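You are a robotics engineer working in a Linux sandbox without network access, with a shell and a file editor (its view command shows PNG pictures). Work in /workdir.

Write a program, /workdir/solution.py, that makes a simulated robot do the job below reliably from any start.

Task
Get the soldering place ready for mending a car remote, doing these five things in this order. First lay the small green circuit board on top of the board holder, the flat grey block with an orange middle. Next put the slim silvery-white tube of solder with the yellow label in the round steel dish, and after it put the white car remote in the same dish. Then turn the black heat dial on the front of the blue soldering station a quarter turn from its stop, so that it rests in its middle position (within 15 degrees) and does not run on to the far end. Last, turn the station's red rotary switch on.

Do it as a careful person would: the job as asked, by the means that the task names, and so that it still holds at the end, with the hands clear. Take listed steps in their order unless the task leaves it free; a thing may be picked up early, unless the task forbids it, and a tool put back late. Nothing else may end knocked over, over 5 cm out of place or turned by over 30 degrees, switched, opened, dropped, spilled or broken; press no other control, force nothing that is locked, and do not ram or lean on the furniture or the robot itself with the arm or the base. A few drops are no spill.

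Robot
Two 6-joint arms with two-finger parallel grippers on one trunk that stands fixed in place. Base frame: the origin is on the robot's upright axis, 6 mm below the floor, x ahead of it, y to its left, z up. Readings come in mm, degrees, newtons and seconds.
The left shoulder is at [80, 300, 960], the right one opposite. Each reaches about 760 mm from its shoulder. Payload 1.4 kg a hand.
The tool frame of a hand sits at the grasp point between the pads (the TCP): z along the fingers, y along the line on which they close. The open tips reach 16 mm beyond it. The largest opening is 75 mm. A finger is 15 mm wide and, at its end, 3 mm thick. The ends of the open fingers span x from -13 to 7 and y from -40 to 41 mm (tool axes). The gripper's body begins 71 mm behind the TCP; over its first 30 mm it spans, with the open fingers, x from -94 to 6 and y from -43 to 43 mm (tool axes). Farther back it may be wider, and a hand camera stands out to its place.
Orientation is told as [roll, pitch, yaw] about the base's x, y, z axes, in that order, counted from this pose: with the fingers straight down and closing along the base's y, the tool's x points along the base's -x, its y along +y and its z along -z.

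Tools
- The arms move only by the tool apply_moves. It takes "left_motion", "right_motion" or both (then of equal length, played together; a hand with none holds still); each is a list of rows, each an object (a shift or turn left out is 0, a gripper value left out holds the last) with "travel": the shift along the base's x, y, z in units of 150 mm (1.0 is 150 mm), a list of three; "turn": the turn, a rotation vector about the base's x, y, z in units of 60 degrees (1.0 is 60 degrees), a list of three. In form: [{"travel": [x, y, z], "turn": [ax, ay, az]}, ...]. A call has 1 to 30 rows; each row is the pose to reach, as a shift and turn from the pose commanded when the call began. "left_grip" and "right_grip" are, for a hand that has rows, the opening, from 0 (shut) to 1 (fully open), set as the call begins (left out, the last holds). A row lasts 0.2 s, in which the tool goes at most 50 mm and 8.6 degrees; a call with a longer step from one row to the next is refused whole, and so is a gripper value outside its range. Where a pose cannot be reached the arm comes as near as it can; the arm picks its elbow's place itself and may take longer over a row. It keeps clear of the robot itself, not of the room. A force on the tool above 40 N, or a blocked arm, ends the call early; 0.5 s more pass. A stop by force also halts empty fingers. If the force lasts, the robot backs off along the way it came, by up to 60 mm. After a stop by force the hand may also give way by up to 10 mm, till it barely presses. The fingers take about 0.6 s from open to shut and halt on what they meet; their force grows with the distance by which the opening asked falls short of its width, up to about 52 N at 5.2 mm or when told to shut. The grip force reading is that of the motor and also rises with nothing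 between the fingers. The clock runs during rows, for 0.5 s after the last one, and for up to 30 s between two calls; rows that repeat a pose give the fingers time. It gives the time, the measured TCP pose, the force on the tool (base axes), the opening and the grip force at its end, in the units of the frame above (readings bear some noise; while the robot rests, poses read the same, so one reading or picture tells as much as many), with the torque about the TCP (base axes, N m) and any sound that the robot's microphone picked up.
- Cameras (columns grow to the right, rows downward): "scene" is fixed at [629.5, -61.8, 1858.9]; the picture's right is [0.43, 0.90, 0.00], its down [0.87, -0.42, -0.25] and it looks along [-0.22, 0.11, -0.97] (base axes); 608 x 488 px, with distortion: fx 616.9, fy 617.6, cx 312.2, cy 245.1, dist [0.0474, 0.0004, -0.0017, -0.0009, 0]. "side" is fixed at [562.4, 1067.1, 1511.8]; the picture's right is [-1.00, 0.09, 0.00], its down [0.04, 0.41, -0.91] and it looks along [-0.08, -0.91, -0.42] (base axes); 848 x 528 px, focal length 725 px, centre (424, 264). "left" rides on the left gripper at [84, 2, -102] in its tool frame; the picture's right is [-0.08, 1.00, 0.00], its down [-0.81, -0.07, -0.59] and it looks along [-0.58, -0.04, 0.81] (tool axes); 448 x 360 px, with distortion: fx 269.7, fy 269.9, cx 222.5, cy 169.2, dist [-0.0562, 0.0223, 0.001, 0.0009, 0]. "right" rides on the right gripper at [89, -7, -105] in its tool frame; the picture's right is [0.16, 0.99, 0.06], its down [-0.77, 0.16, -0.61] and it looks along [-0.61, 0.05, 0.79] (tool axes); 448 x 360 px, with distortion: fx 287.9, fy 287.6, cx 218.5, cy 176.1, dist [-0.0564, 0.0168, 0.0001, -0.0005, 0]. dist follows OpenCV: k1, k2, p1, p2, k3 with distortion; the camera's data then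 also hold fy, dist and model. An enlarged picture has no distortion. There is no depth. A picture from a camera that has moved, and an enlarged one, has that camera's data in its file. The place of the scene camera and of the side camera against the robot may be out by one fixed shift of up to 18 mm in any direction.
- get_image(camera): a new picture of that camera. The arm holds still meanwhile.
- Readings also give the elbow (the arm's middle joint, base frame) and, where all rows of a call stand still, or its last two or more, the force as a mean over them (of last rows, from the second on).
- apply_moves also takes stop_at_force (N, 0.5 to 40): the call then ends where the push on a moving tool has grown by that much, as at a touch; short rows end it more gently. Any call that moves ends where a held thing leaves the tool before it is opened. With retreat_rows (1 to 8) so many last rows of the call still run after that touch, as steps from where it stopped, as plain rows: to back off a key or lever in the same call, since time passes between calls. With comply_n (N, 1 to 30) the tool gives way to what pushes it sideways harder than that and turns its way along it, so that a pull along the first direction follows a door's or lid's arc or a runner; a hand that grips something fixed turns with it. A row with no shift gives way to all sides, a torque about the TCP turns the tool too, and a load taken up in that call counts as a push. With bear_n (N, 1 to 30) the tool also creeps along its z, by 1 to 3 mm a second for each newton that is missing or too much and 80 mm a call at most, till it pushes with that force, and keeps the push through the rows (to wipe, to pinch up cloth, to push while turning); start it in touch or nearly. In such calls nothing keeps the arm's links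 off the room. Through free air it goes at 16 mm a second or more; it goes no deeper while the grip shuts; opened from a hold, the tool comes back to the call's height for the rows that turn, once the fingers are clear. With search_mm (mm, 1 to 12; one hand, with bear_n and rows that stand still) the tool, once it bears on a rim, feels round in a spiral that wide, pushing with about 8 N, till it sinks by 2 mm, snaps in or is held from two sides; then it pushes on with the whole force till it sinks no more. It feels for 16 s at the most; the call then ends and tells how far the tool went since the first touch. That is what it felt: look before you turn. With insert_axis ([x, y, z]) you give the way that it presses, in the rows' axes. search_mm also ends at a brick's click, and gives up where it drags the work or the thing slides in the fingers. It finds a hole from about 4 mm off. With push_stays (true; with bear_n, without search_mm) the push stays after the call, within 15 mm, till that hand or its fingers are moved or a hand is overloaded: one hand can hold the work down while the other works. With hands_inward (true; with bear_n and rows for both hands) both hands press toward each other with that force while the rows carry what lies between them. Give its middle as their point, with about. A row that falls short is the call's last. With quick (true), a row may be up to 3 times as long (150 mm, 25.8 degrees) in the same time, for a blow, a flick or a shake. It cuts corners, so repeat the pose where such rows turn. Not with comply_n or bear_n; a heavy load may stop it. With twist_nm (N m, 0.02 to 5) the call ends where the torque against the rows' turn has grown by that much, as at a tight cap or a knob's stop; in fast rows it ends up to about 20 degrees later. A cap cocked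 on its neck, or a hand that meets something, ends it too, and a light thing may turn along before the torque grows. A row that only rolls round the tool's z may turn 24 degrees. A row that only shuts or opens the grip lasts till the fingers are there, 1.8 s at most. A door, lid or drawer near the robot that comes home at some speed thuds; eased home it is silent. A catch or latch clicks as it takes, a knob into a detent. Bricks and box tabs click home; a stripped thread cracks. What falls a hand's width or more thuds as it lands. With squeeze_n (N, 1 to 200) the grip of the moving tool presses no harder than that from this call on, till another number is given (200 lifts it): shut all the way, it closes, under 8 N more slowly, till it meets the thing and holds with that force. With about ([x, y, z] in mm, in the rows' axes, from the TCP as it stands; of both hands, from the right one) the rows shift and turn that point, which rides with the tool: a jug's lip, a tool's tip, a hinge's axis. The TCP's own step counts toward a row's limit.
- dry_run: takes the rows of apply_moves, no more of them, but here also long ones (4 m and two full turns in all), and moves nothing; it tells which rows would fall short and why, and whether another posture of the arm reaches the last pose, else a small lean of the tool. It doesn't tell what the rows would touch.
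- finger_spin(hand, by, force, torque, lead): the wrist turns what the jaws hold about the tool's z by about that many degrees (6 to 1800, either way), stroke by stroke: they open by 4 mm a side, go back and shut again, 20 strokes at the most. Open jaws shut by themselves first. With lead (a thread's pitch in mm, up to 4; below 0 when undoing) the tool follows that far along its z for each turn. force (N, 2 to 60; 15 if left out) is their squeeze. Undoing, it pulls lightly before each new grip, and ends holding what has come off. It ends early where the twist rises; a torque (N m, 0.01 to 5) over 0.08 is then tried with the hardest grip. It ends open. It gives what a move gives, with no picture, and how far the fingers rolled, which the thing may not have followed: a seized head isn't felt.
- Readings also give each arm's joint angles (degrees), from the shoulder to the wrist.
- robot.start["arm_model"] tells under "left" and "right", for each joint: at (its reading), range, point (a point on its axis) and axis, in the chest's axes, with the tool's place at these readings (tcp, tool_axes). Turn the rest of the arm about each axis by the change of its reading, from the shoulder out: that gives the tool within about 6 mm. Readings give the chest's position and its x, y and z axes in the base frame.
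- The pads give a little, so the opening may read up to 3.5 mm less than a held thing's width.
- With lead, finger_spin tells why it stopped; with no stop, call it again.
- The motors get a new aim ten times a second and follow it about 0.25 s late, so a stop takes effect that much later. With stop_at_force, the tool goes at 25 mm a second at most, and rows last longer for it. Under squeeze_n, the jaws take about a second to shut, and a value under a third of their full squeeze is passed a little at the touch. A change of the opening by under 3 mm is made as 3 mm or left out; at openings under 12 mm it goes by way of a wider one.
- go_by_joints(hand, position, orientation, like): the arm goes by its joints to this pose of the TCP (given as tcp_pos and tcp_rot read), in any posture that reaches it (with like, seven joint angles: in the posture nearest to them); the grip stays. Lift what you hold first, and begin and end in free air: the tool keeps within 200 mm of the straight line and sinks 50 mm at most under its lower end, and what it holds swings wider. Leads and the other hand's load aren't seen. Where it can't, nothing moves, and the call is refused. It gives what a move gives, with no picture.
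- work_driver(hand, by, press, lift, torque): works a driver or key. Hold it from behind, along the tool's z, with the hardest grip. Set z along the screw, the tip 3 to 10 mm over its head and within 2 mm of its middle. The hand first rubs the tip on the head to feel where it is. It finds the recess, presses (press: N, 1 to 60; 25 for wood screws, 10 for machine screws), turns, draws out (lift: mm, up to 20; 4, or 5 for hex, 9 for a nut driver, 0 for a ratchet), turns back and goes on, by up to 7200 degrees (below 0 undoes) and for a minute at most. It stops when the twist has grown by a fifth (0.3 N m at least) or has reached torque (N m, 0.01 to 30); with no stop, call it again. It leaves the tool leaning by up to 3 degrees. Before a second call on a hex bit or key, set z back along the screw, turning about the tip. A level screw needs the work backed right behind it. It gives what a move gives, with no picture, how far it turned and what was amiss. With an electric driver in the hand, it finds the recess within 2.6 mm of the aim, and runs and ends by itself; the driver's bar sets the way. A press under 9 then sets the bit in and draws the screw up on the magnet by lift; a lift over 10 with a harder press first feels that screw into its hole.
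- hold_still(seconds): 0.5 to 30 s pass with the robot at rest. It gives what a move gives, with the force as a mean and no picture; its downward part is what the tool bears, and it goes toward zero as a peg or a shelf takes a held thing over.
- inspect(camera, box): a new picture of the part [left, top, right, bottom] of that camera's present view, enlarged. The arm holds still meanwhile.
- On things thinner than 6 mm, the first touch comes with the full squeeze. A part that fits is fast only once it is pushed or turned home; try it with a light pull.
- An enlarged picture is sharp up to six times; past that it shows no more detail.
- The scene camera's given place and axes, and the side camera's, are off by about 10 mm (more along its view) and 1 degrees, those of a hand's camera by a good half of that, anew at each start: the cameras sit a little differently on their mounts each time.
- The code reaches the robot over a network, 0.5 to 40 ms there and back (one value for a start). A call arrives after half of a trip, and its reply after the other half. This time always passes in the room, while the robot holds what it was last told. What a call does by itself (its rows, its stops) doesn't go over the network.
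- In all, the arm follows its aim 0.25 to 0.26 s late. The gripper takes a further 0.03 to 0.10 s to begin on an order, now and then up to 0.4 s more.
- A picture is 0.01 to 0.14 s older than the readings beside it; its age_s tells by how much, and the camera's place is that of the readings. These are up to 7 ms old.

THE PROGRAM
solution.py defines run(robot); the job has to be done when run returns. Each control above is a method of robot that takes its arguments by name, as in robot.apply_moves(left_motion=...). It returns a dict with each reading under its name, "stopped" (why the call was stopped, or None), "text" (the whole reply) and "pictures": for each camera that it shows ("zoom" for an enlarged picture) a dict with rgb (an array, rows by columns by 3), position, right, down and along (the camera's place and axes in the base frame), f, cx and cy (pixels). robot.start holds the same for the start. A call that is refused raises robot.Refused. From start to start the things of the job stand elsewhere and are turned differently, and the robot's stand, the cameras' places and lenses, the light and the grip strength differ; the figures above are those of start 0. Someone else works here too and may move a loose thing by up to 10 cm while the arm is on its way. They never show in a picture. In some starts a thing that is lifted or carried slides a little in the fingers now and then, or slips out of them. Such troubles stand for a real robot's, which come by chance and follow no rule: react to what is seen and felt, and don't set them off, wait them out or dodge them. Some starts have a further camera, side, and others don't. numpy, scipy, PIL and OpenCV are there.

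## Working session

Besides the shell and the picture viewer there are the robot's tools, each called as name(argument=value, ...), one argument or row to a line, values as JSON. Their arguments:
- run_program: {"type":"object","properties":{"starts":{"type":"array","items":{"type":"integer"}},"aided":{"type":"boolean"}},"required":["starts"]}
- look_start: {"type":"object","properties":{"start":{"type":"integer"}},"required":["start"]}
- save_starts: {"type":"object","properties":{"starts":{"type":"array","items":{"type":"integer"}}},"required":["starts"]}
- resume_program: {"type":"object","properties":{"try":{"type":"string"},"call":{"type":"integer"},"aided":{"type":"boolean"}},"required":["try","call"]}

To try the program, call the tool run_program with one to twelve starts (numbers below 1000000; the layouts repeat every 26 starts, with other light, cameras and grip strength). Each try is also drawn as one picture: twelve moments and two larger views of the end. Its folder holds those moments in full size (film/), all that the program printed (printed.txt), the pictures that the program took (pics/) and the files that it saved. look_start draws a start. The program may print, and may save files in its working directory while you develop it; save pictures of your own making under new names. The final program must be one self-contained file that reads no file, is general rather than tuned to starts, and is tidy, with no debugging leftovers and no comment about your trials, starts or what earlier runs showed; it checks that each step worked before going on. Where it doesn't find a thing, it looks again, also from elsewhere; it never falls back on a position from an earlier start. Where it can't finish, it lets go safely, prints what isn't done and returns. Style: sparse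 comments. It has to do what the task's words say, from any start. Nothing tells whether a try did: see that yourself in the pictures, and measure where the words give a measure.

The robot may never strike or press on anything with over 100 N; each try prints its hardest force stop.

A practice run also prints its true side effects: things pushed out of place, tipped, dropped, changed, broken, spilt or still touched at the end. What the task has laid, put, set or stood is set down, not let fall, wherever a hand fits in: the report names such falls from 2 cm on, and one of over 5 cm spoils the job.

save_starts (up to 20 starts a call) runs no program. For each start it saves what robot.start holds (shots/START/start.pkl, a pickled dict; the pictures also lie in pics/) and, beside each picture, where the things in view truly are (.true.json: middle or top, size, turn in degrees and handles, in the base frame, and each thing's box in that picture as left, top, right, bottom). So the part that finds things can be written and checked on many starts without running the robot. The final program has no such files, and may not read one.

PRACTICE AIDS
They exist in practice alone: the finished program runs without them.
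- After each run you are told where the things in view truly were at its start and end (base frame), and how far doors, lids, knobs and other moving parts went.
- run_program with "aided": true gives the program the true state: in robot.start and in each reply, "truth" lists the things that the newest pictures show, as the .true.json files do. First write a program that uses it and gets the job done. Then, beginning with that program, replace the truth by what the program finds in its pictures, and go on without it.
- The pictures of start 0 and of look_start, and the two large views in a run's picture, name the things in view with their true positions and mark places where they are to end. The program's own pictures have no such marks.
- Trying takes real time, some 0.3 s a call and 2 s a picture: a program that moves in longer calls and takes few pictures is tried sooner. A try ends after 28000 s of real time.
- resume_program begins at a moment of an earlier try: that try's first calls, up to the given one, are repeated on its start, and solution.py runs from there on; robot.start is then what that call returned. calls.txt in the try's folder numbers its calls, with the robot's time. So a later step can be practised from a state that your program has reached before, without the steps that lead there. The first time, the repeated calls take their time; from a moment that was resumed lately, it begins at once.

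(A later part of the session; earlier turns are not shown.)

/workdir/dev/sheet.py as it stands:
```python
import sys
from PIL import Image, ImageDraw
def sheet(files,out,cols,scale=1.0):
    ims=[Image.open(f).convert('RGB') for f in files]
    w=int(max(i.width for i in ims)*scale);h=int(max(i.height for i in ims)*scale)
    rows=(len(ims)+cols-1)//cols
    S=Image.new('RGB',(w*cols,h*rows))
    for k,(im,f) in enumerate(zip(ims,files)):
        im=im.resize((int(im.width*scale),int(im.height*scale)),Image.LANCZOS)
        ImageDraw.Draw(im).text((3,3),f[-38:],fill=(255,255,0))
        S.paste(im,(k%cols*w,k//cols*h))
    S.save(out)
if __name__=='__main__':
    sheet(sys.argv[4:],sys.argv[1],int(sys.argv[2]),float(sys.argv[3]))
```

View /tmp/a.png

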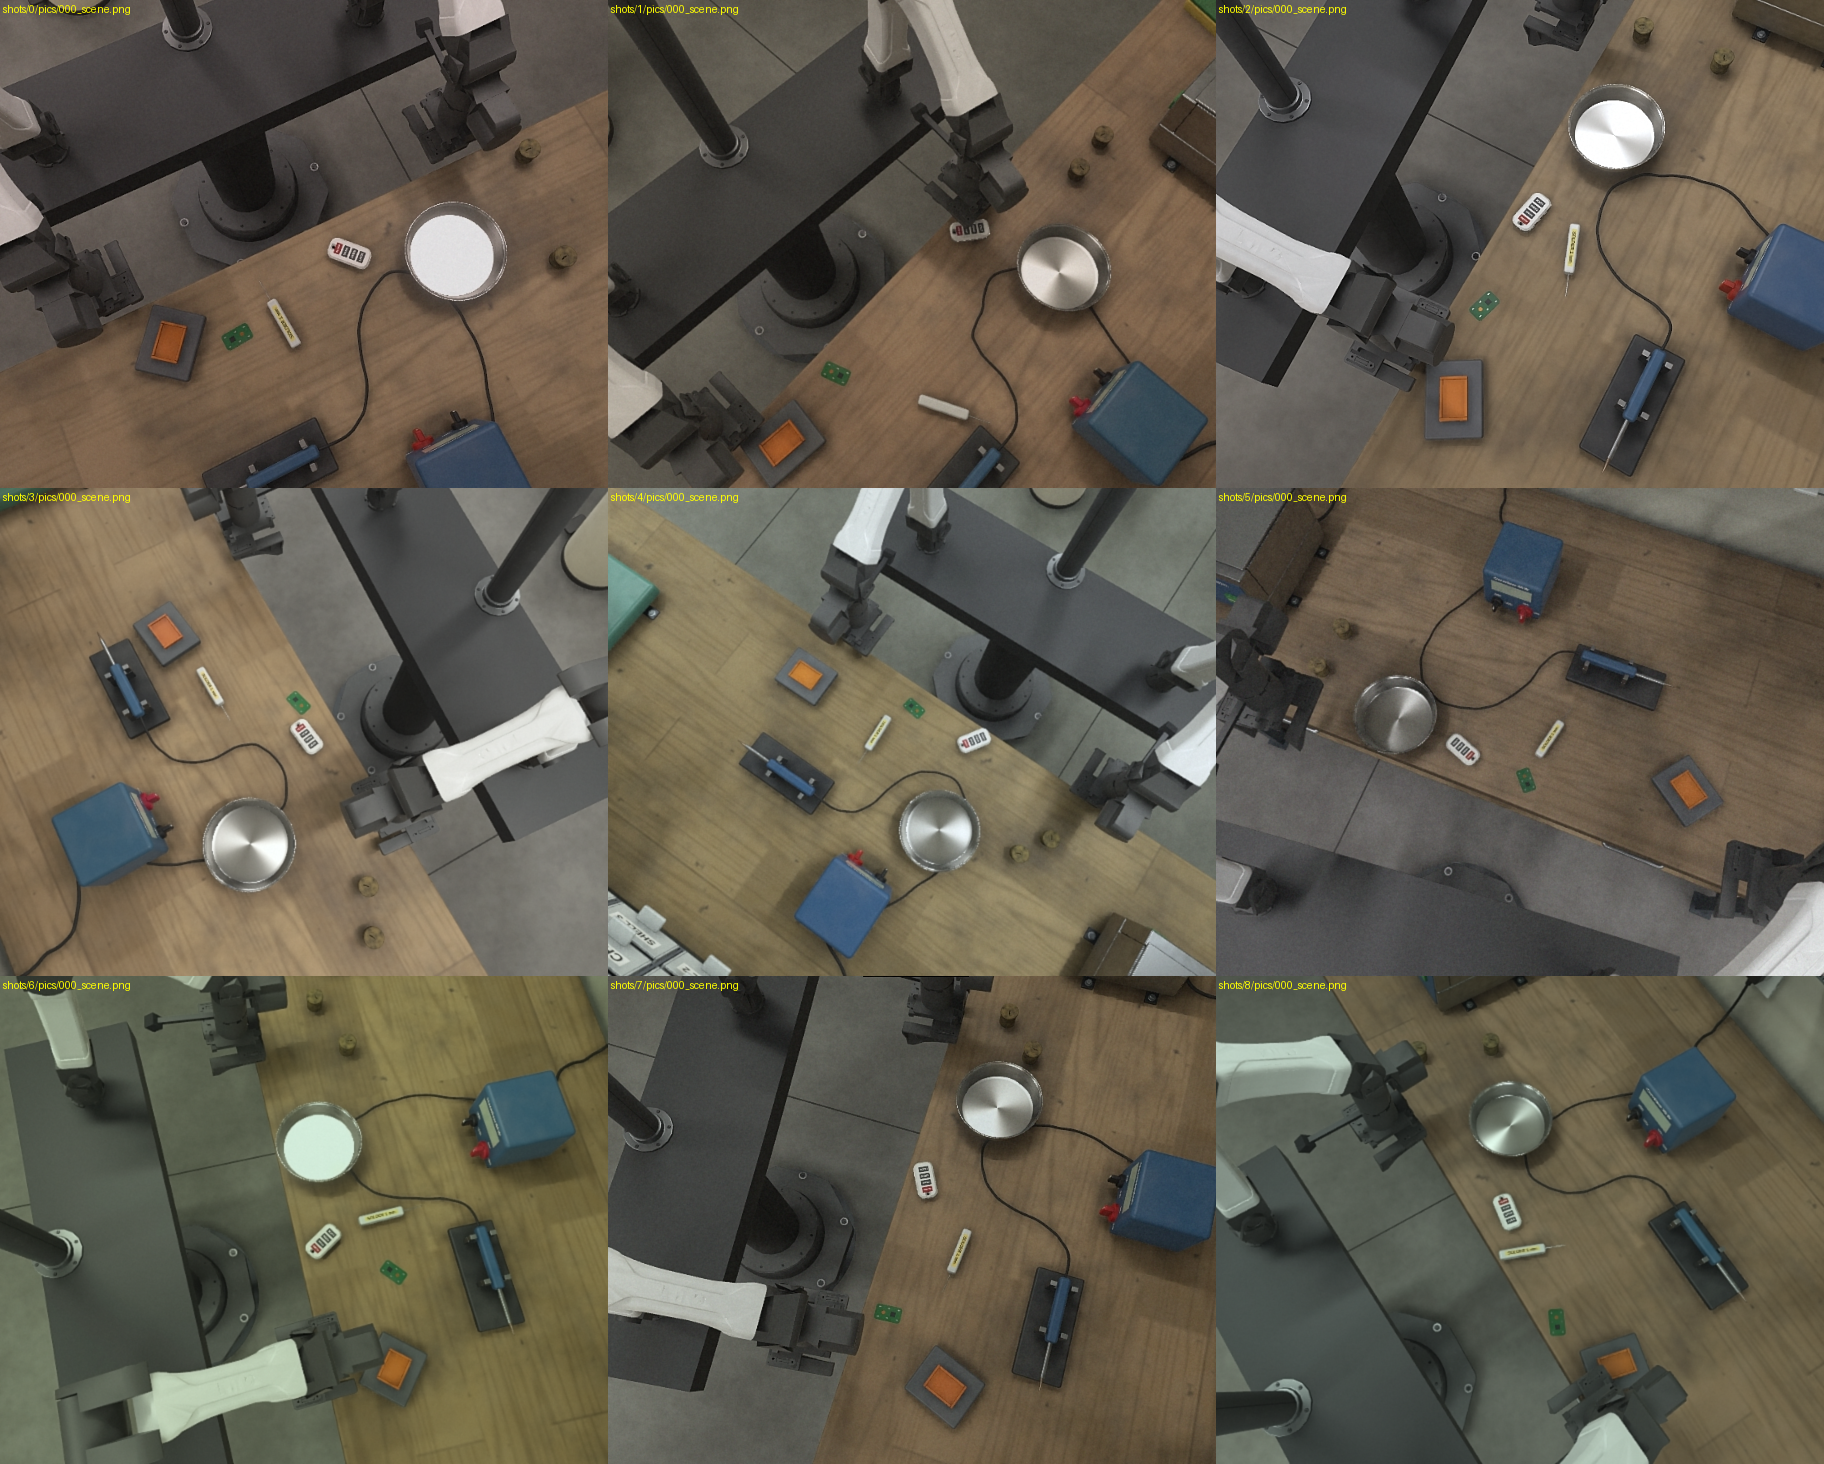

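View /tmp/b.png

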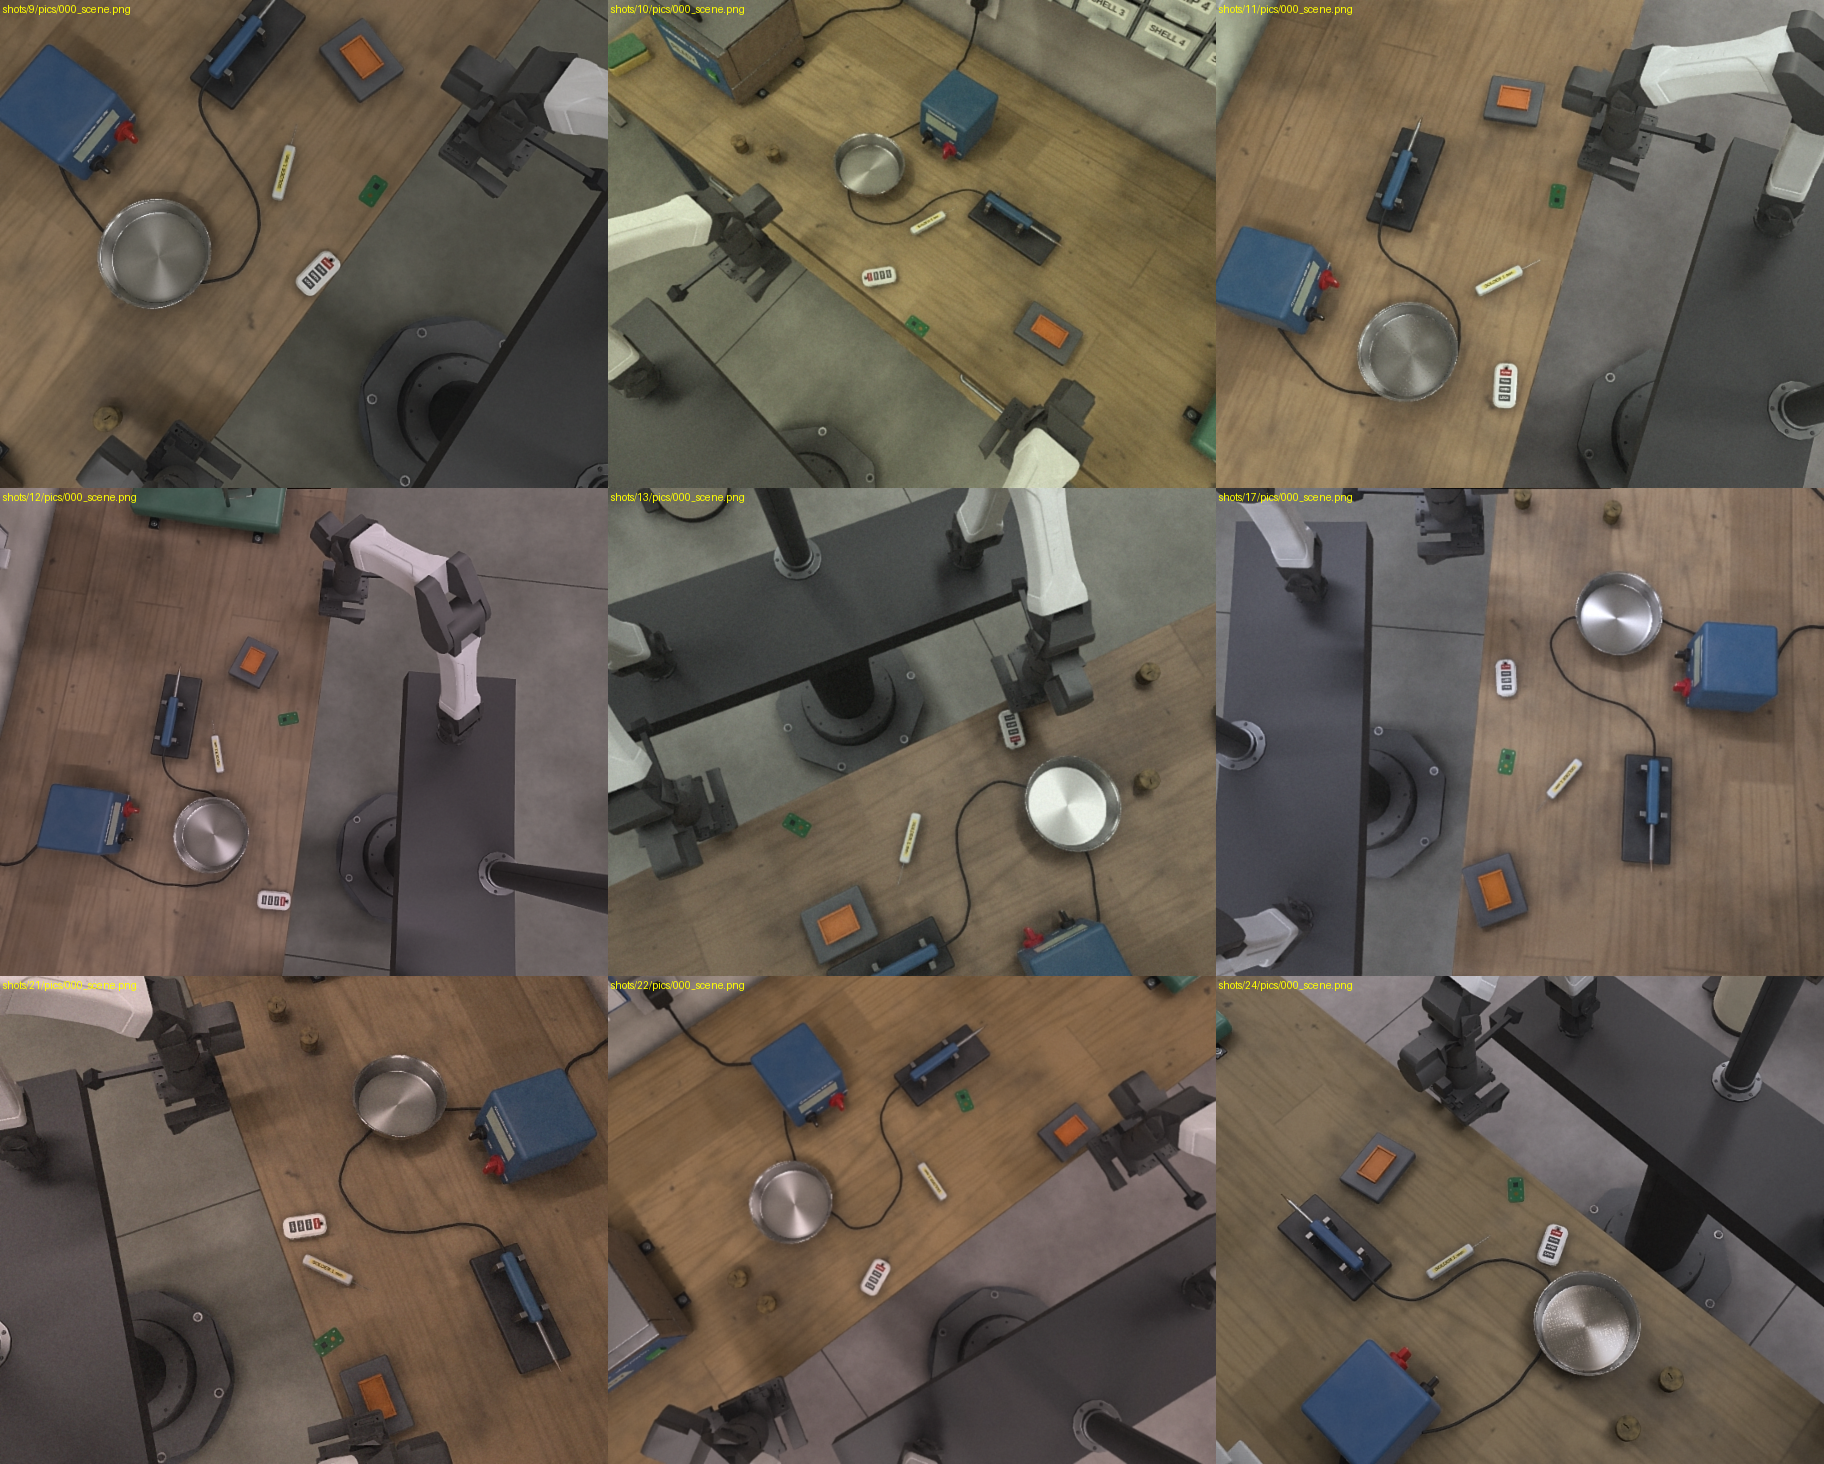

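```bash
cd /workdir; cat > dev/base.py <<'E'
import numpy as np, cv2, pickle
from scipy.spatial.transform import Rotation as Rot
R0 = np.diag([-1.0, 1.0, -1.0])
def rpy_to_R(rpy): return Rot.from_euler('xyz', rpy, degrees=True).as_matrix() @ R0
def R_to_rpy(R): return Rot.from_matrix(R @ R0).as_euler('xyz', degrees=True)
def project(p, P):
    P=np.atleast_2d(np.asarray(P,float))-p['position']
    x=P@p['right']/(P@p['along']); y=P@p['down']/(P@p['along'])
    if 'dist' in p:
        k1,k2,p1,p2,k3=p['dist']; r2=x*x+y*y; g=1+k1*r2+k2*r2*r2+k3*r2**3
        x,y=x*g+2*p1*x*y+p2*(r2+2*x*x), y*g+p1*(r2+2*y*y)+2*p2*x*y
    return np.c_[p['f']*x+p['cx'],p.get('fy',p['f'])*y+p['cy']]
class A:
    def __init__(s,robot,h):
        s.r=robot;s.h=h;s.last=robot.start
        s.p=np.array(robot.start[h+'_tcp_pos']);s.R=rpy_to_R(robot.start[h+'_tcp_rot'])
    def go(s,p,R=None,grip=None,step=40,hold=0,**kw):
        R=s.R if R is None else R
        d=np.asarray(p,float)-s.p; rv=Rot.from_matrix(R@s.R.T).as_rotvec(degrees=True)
        n=int(max(1,np.ceil(np.linalg.norm(d)/step),np.ceil(np.linalg.norm(rv)/8)))
        rows=[{'travel':list(d*min(1,k/n)/150),'turn':list(rv*min(1,k/n)/60)} for k in range(1,n+1+hold)]
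        kw[s.h+'_motion']=rows
        if grip is not None: kw[s.h+'_grip']=grip
        o=s.r.apply_moves(**kw); s.p=np.asarray(p,float);s.R=R;s.last=o
        h=s.h
        print(h,'cmd',np.round(s.p,1),np.round(R_to_rpy(R),1),'->',o[h+'_tcp_pos'],o[h+'_tcp_rot'],'F',o[h+'_wrist_force'],'T',o[h+'_torque'],'gap',o[h+'_finger_gap'],o[h+'_finger_force'],'q',o[h+'_joint angles'],o['stopped'],'t',o['time'])
        return o
E
cat dev/base.py > solution.py; cat >> solution.py <<'E'
def run(robot):
    T={t['name']:t for t in robot.start['truth']} if isinstance(robot.start['truth'],list) else None
    print(robot.start['truth'])
    sc=robot.start['pictures']['scene']
    for n in ['remote circuit board','board holder','solder dispenser','steel parts dish','car remote','soldering heat dial']:
        u,v=project(sc,T[n]['centre'])[0]
        o=robot.inspect(camera='scene',box=[int(u-55),int(v-55),int(u+55),int(v+55)])
        print({k:(v if k!='rgb' else v.shape) for k,v in o['pictures']['zoom'].items()}, o['text'])
    sd=robot.start['pictures']['side']
    for P in [T['soldering heat dial']['centre'],T['board holder']['centre'],robot.start['left_tcp_pos']]:
        u,v=project(sd,P)[0]
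        o=robot.inspect(camera='side',box=[int(u-70),int(v-70),int(u+70),int(v+50)])
    L=A(robot,'left');R=A(robot,'right')
    o=R.go([300,-300,1060],rpy_to_R([0,0,0]))
    print(o['text'],o['pictures'].keys())
    b=np.array(T['remote circuit board']['centre'])
    R.go(b+[0,0,120],rpy_to_R([0,0,30]))
    robot.get_image(camera='right')
    R.go(b+[0,0,50],rpy_to_R([0,0,30]),grip=0.5)
    robot.get_image(camera='right')
    R.go(b+[0,0,50],rpy_to_R([0,0,30]),grip=0,hold=3)
    robot.get_image(camera='right')
    o=robot.inspect(camera='right',box=[112,90,336,270])
    print({k:(v if k!='rgb' else v.shape) for k,v in o['pictures']['zoom'].items()}, o['text'])
    robot.get_image(camera='scene')
    robot.get_image(camera='side')
    u,v=project(sd,R.p)[0]
    o=robot.inspect(camera='side',box=[int(u-100),int(v-130),int(u+100),int(v+40)])
E
```

```text
(no output)
```

run_program(
  starts=[5],
  aided=true,
)

```text
start 5: the program ran to its end; ended at 6 s after 20 calls; force stops 0; side effects: none; picture: runs/003_start5/film.png
truly, at the start (base frame, mm): remote circuit board middle [379.0, -99.0, 894.0], turned 35.0 degrees; board holder middle [439.0, -383.0, 903.0], turned 47.0 degrees; solder dispenser middle [482.0, -127.0, 900.0], turned -18.0 degrees; steel parts dish middle [424.0, 161.0, 913.0], turned 86.0 degrees; car remote middle [401.0, 28.0, 899.0], turned 64.0 degrees; soldering heat dial middle [697.0, 49.0, 922.0], turned to 0.0 degrees (shut 0.0, open 180.0); soldering station switch middle [691.0, -9.0, 922.0], turned to 0.0 degrees (shut 0.0, open 90.0); grimy lock cylinder middle [479.0, 336.0, 908.0], turned 25.0 degrees; grimy lock cylinder middle [567.0, 323.0, 908.0], turned -13.0 degrees; ultrasonic start key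 middle [546.0, 508.0, 962.0], slid to -0.0 (shut 0.0, open 3.0); service bench drivers drawer middle [554.0, 389.0, 782.0], slid to 0.0 (shut 0.0, open 320.0); service bench pliers drawer middle [481.0, -352.0, 782.0], slid to 0.0 (shut 0.0, open 320.0); drill press guard middle [469.0, -766.0, 997.0], turned to 0.0 degrees (shut 0.0, open 110.0); soldering iron lead middle [583.0, 52.0, 899.0]; drill press chuck middle [525.0, -766.0, 1115.0], turned to 0.0 degrees (shut 0.0, open 360.0); drill press switch middle [466.0, -760.0, 1262.0], turned to 0.0 degrees (shut 0.0, open 90.0)
truly, at the end (base frame, mm): remote circuit board middle [379.0, -99.0, 894.0], turned 35.0 degrees; board holder middle [439.0, -383.0, 903.0], turned 47.0 degrees; solder dispenser middle [482.0, -127.0, 900.0], turned -18.0 degrees; steel parts dish middle [424.0, 161.0, 913.0], turned 86.0 degrees; car remote middle [401.0, 28.0, 899.0], turned 64.0 degrees; soldering heat dial middle [697.0, 49.0, 922.0], turned to 0.0 degrees (shut 0.0, open 180.0); soldering station switch middle [691.0, -9.0, 922.0], turned to 0.0 degrees (shut 0.0, open 90.0); grimy lock cylinder middle [479.0, 336.0, 908.0], turned 25.0 degrees; service bench pliers drawer middle [481.0, -352.0, 782.0], slid to 0.0 (shut 0.0, open 320.0); grimy lock cylinder middle [567.0, 323.0, 908.0], turned -13.0 degrees; iron rest middle [620.0, -213.0, 921.0], turned -96.0 degrees; soldering iron middle [619.0, -228.0, 941.0], turned -96.0 degrees; ultrasonic start key middle [546.0, 508.0, 962.0], slid to -0.0 (shut 0.0, open 3.0); service bench drivers drawer middle [554.0, 389.0, 782.0], slid to 0.0 (shut 0.0, open 320.0); soldering iron lead middle [583.0, 52.0, 899.0]; ultrasonic cleaner lid middle [670.0, 556.0,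 1047.0], turned to -0.0 degrees (shut 0.0, open 95.0)
truly, parts that move: soldering heat dial turns from 0 (shut) to 180 (open) degrees: 0 at the start, 0 to 0 on the way, 0 at the end; soldering station switch turns from 0 (shut) to 90 (open) degrees: 0 at the start, 0 to 0 on the way, 0 at the end; ultrasonic start key slides from 0 (shut) to 3 (open) mm: -0 at the start, -0 to -0 on the way, -0 at the end; service bench drivers drawer slides from 0 (shut) to 320 (open) mm: 0 at the start, 0 to 0 on the way, 0 at the end; service bench pliers drawer slides from 0 (shut) to 320 (open) mm: 0 at the start, 0 to 0 on the way, 0 at the end; drill press guard turns from 0 (shut) to 110 (open) degrees: 0 at the start, 0 to 0 on the way, 0 at the end; drill press chuck turns from 0 (shut) to 360 (open) degrees: 0 at the start, 0 to 0 on the way, 0 at the end; drill press switch turns from 0 (shut) to 90 (open) degrees: 0 at the start, 0 to 0 on the way, 0 at the end
 ]), 'down': array([-0.9171, -0.2625, -0.3   ]), 'along': array([ 0.2884,  0.0825, -0.954 ]), 'f': 2361.1, 'cx': 515.8, 'cy': 130.1, 'age_s': 0.02, 'rgb': (486, 608, 3)} 4.43 times; it has an f, cx and cy of its own
{'position': array([ 184. , -125. , 1858.6]), 'right': array([ 0.2751, -0.9614,  0.    ]), 'down': array([-0.9171, -0.2625, -0.3   ]), 'along': array([ 0.2884,  0.0825, -0.954 ]), 'f': 2382.6, 'cx': 366.3, 'cy': 773.0, 'age_s': 0.04, 'rgb': (486, 608, 3)} 4.47 times; it has an f, cx and cy of its own
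right cmd [ 300. -300. 1060.] [0. 0. 0.] -> [246.9, -443.8, 1034.6] [-0.5, 0.1, -0.1] F [2.8, -2.3, 2.7] T [0.01, 0.01, 0.05] gap 75.0 0.1 q [-31.6, 1.0, 0.0, 91.2, 87.7, 90.5, -31.5] None t 1.0
time: 1.0
left_tcp_pos: [306.6, 297.8, 1033.1]
left_tcp_rot: [-0.3, -0.4, -0.5]
left_wrist_force: [-0.3, -0.1, 0.0]
left_torque: [0.0, 0.0, 0.02]
left_finger_gap: 75.0
left_finger_force: 0.1
left_joint angles: [0.3, 4.8, 0.0, 87.4, 87.4, 89.7, -0.2]
left_elbow: [102.0, 299.9, 1223.1]
right_tcp_pos: [246.9, -443.8, 1034.6]
right_tcp_rot: [-0.5, 0.1, -0.1]
right_wrist_force: [2.8, -2.3, 2.7]
right_torque: [0.01, 0.01, 0.05]
right_finger_gap: 75.0
right_finger_force: 0.1
right_joint angles: [-31.6, 1.0, 0.0, 91.2, 87.7, 90.5, -31.5]
right_elbow: [81.1, -313.1, 1223.9]
right hand out of reach, approached as far as the arm can: row 1 (row 1: joint 4 at its end (1 is at the shoulder); short by 12.0 mm and 0.0 degrees)
right joints allow a turn about the tool's z of: [130.0, -60.0]
chest position: [0.0, -0.0, 960.0]
chest axes: [[1.0, 0.0, 0.0], [0.0, 1.0, 0.0], [0.0, 0.0, 1.0]] dict_keys([])
right cmd [ 379.  -99. 1014.] [ 0.  0. 30.] -> [321.6, -241.0, 990.5] [-0.5, -0.1, 29.8] F [-5.4, -1.2, -3.2] T [0.02, 0.02, 0.08] gap 75.0 0.0 q [15.4, 8.2, 0.0, 93.4, 78.2, 90.4, -14.5] None t 2.7
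right cmd [379. -99. 944.] [ 0.  0. 30.] -> [324.8, -240.2, 923.7] [-0.6, -0.8, 29.8] F [2.4, 0.9, 2.4] T [-0.01, 0.07, -0.05] gap 38.1 0.1 q [15.3, 9.6, 0.0, 106.9, 62.6, 90.4, -14.5] None t 3.7
right cmd [379. -99. 944.] [ 0.  0. 30.] -> [324.0, -240.2, 922.5] [-0.6, -0.7, 29.8] F [0.4, -0.2, 0.8] T [0.0, 0.04, 0.01] gap 0.0 38.5 q [15.4, 9.6, 0.0, 107.2, 62.4, 90.4, -14.5] None t 5.4
{'position': array([ 254.6, -294.8, 1024.2]), 'right': array([-0.5289,  0.848 , -0.0346]), 'down': array([0.6131, 0.4099, 0.6753]), 'along': array([ 0.5869,  0.336 , -0.7367]), 'f': 586.2, 'cx': 245.7, 'cy': 184.4, 'age_s': 0.042, 'rgb': (358, 448, 3)} 1.94 times; it has an f, cx and cy of its own
```

```bash
cd /workdir; ls runs/003_start5 runs/003_start5/*; cat runs/003_start5/calls.txt; python3 dev/sheet.py /tmp/a.png 3 1 $(ls runs/003_start5/pics/*zoom*.png | head -9)
```

```text
runs/003_start5/calls.txt
runs/003_start5/film.png
runs/003_start5/printed.txt
runs/003_start5/solution.py

runs/003_start5:
calls.txt
film
film.png
pics
printed.txt
solution.py

runs/003_start5/film:
00_0s.png
01_0s.png
02_5s.png
03_5s.png
04_5s.png
05_5s.png
06_5s.png
07_5s.png
08_5s.png
09_5s.png
10_6s.png
11_6s.png

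runs/003_start5/pics:
000_left.json
000_left.png
000_right.json
000_right.png
000_scene.json
000_scene.png
000_side.json
000_side.png
001_zoom.json
001_zoom.png
002_zoom.json
002_zoom.png
003_zoom.json
003_zoom.png
004_zoom.json
004_zoom.png
005_zoom.json
005_zoom.png
006_zoom.json
006_zoom.png
007_zoom.json
007_zoom.png
008_zoom.json
008_zoom.png
009_zoom.json
009_zoom.png
012_right.json
012_right.png
014_right.json
014_right.png
017_right.json
017_right.png
018_zoom.json
018_zoom.png
019_scene.json
019_scene.png
020_side.json
020_side.png
021_zoom.json
021_zoom.png
1 0.1 s inspect
2 0.1 s inspect
3 0.1 s inspect
4 0.1 s inspect
5 0.2 s inspect
6 0.2 s inspect
7 0.2 s inspect
8 0.2 s inspect
9 0.3 s inspect
10 1.0 s apply_moves
11 2.7 s apply_moves
12 2.8 s get_image
13 3.7 s apply_moves
14 3.7 s get_image
15 5.4 s apply_moves
16 5.5 s get_image
17 5.5 s inspect
18 5.5 s get_image
19 5.5 s get_image
20 5.5 s inspect
```

View /tmp/a.png

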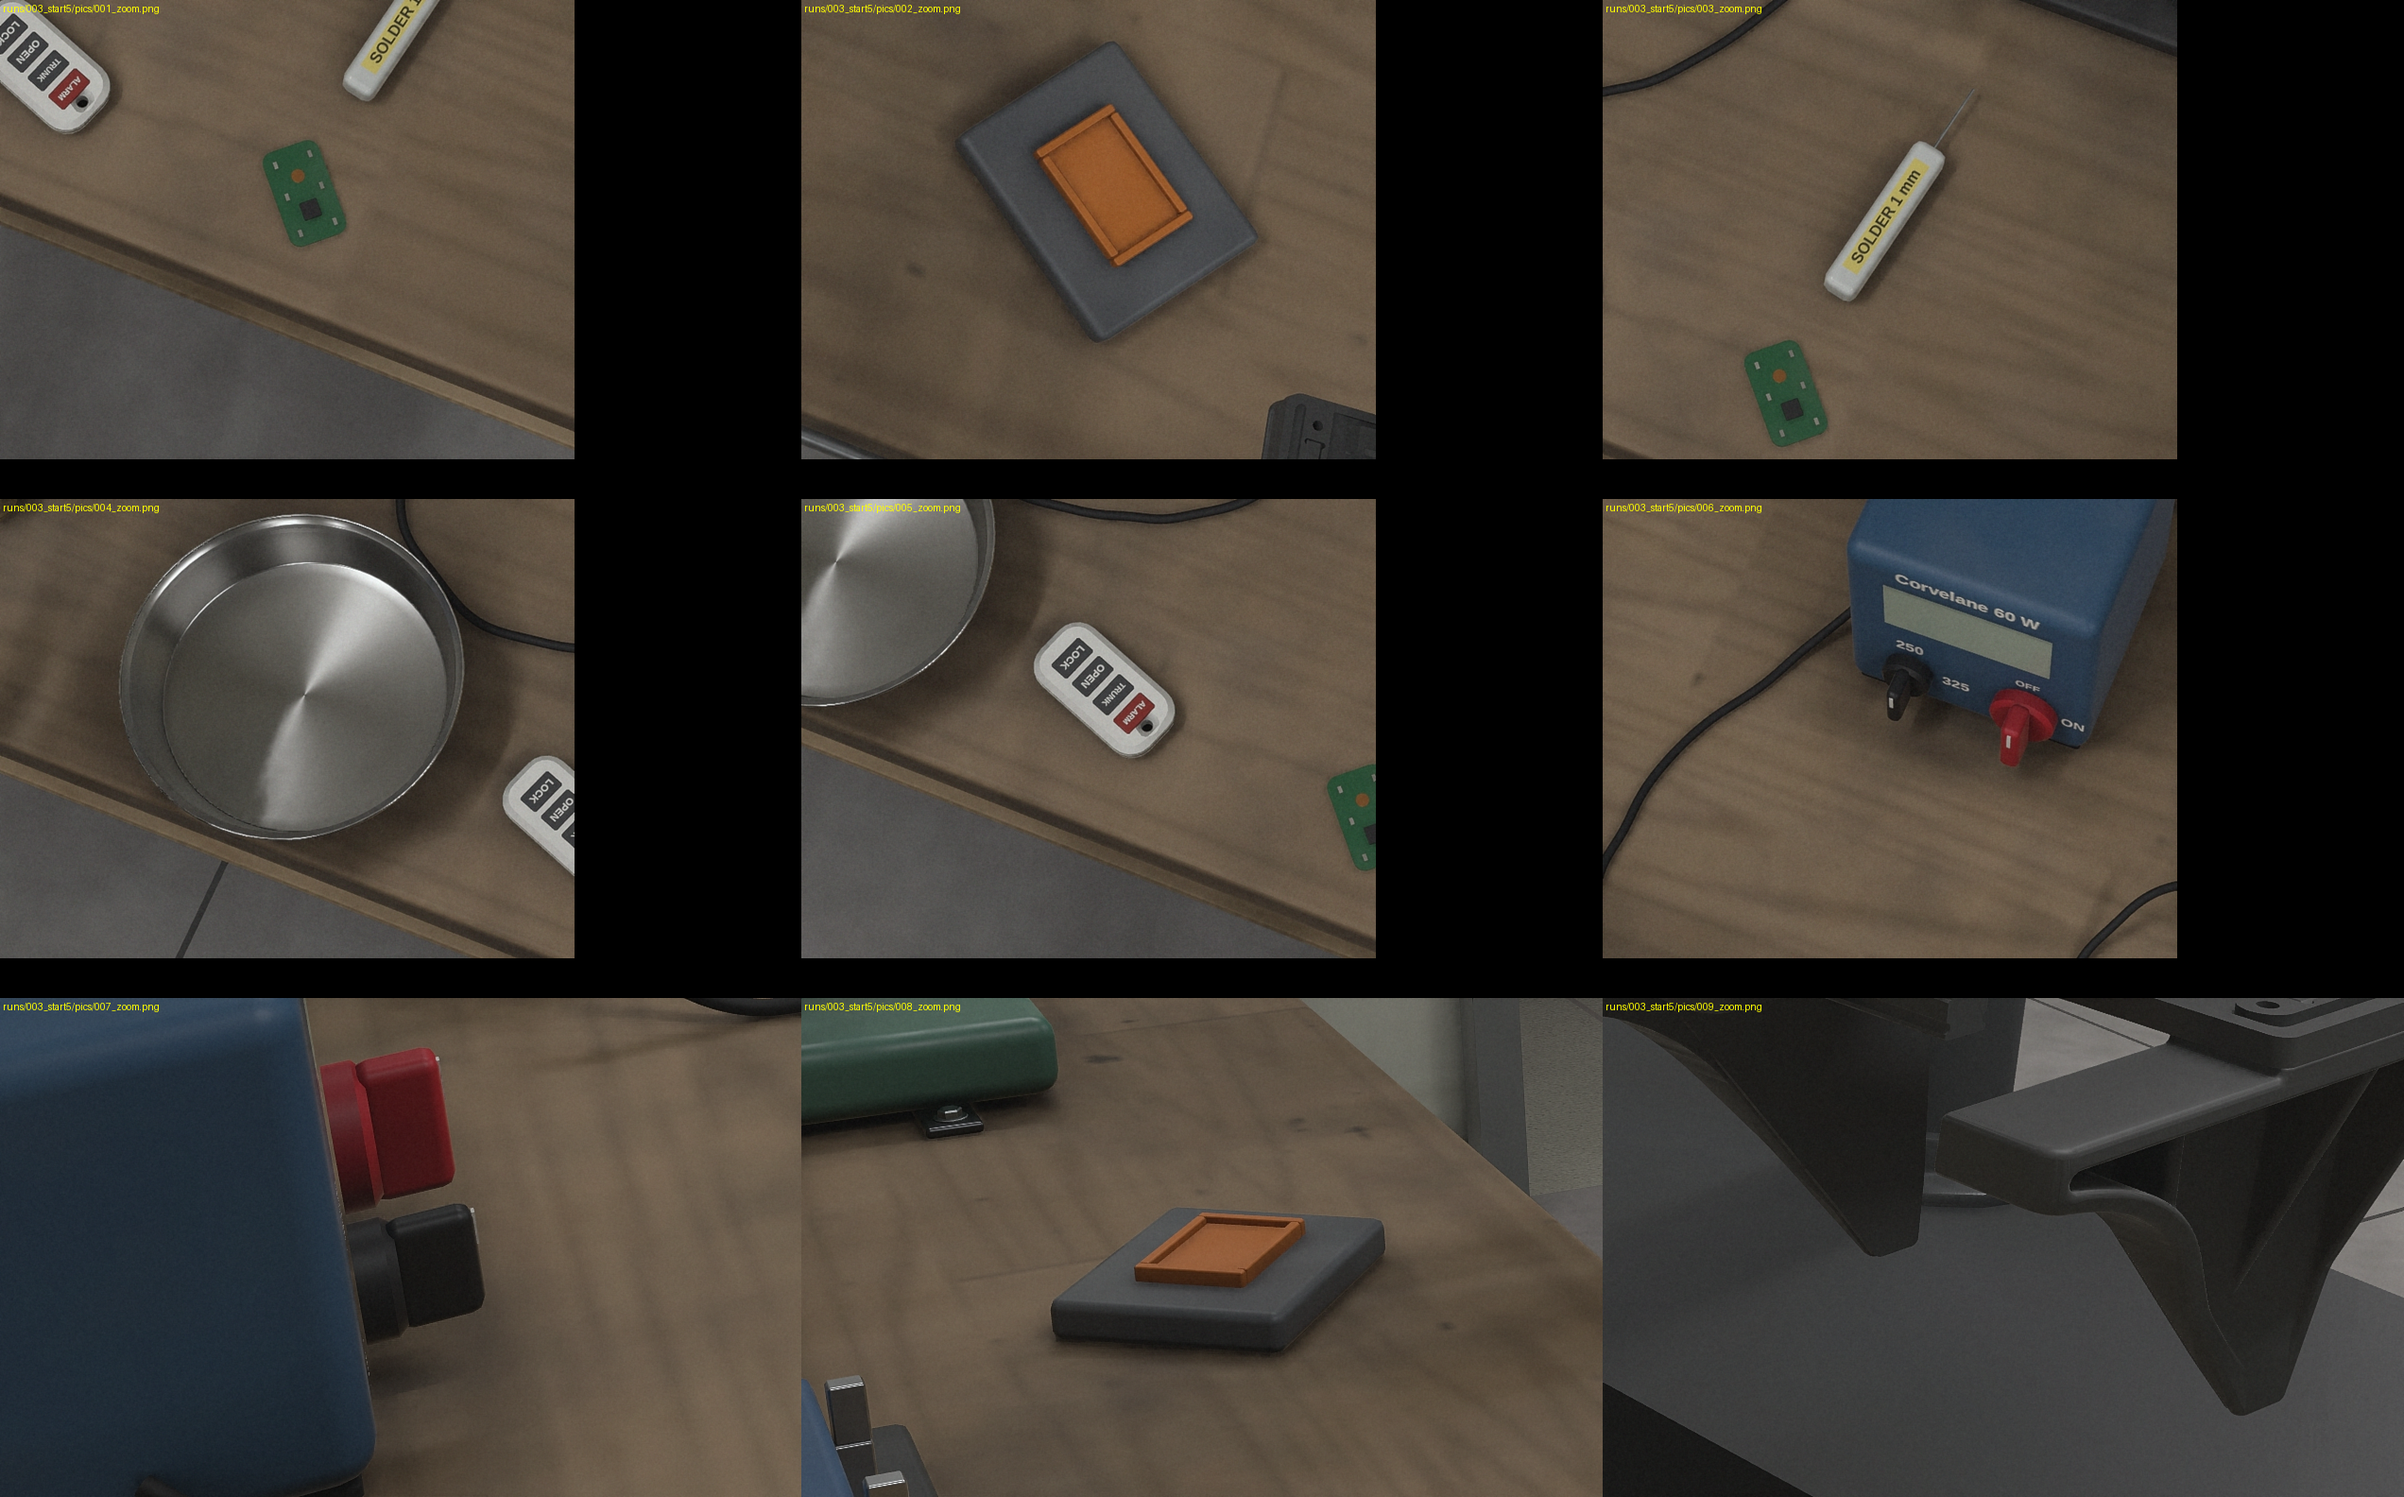

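```bash
cd /workdir; P=runs/003_start5/pics; python3 dev/sheet.py /tmp/a.png 4 1 $P/012_right.png $P/014_right.png $P/017_right.png $P/018_zoom.png;  python3 dev/sheet.py /tmp/b.png 2 0.9 $P/020_side.png $P/021_zoom.png
```

```text
(no output)
```

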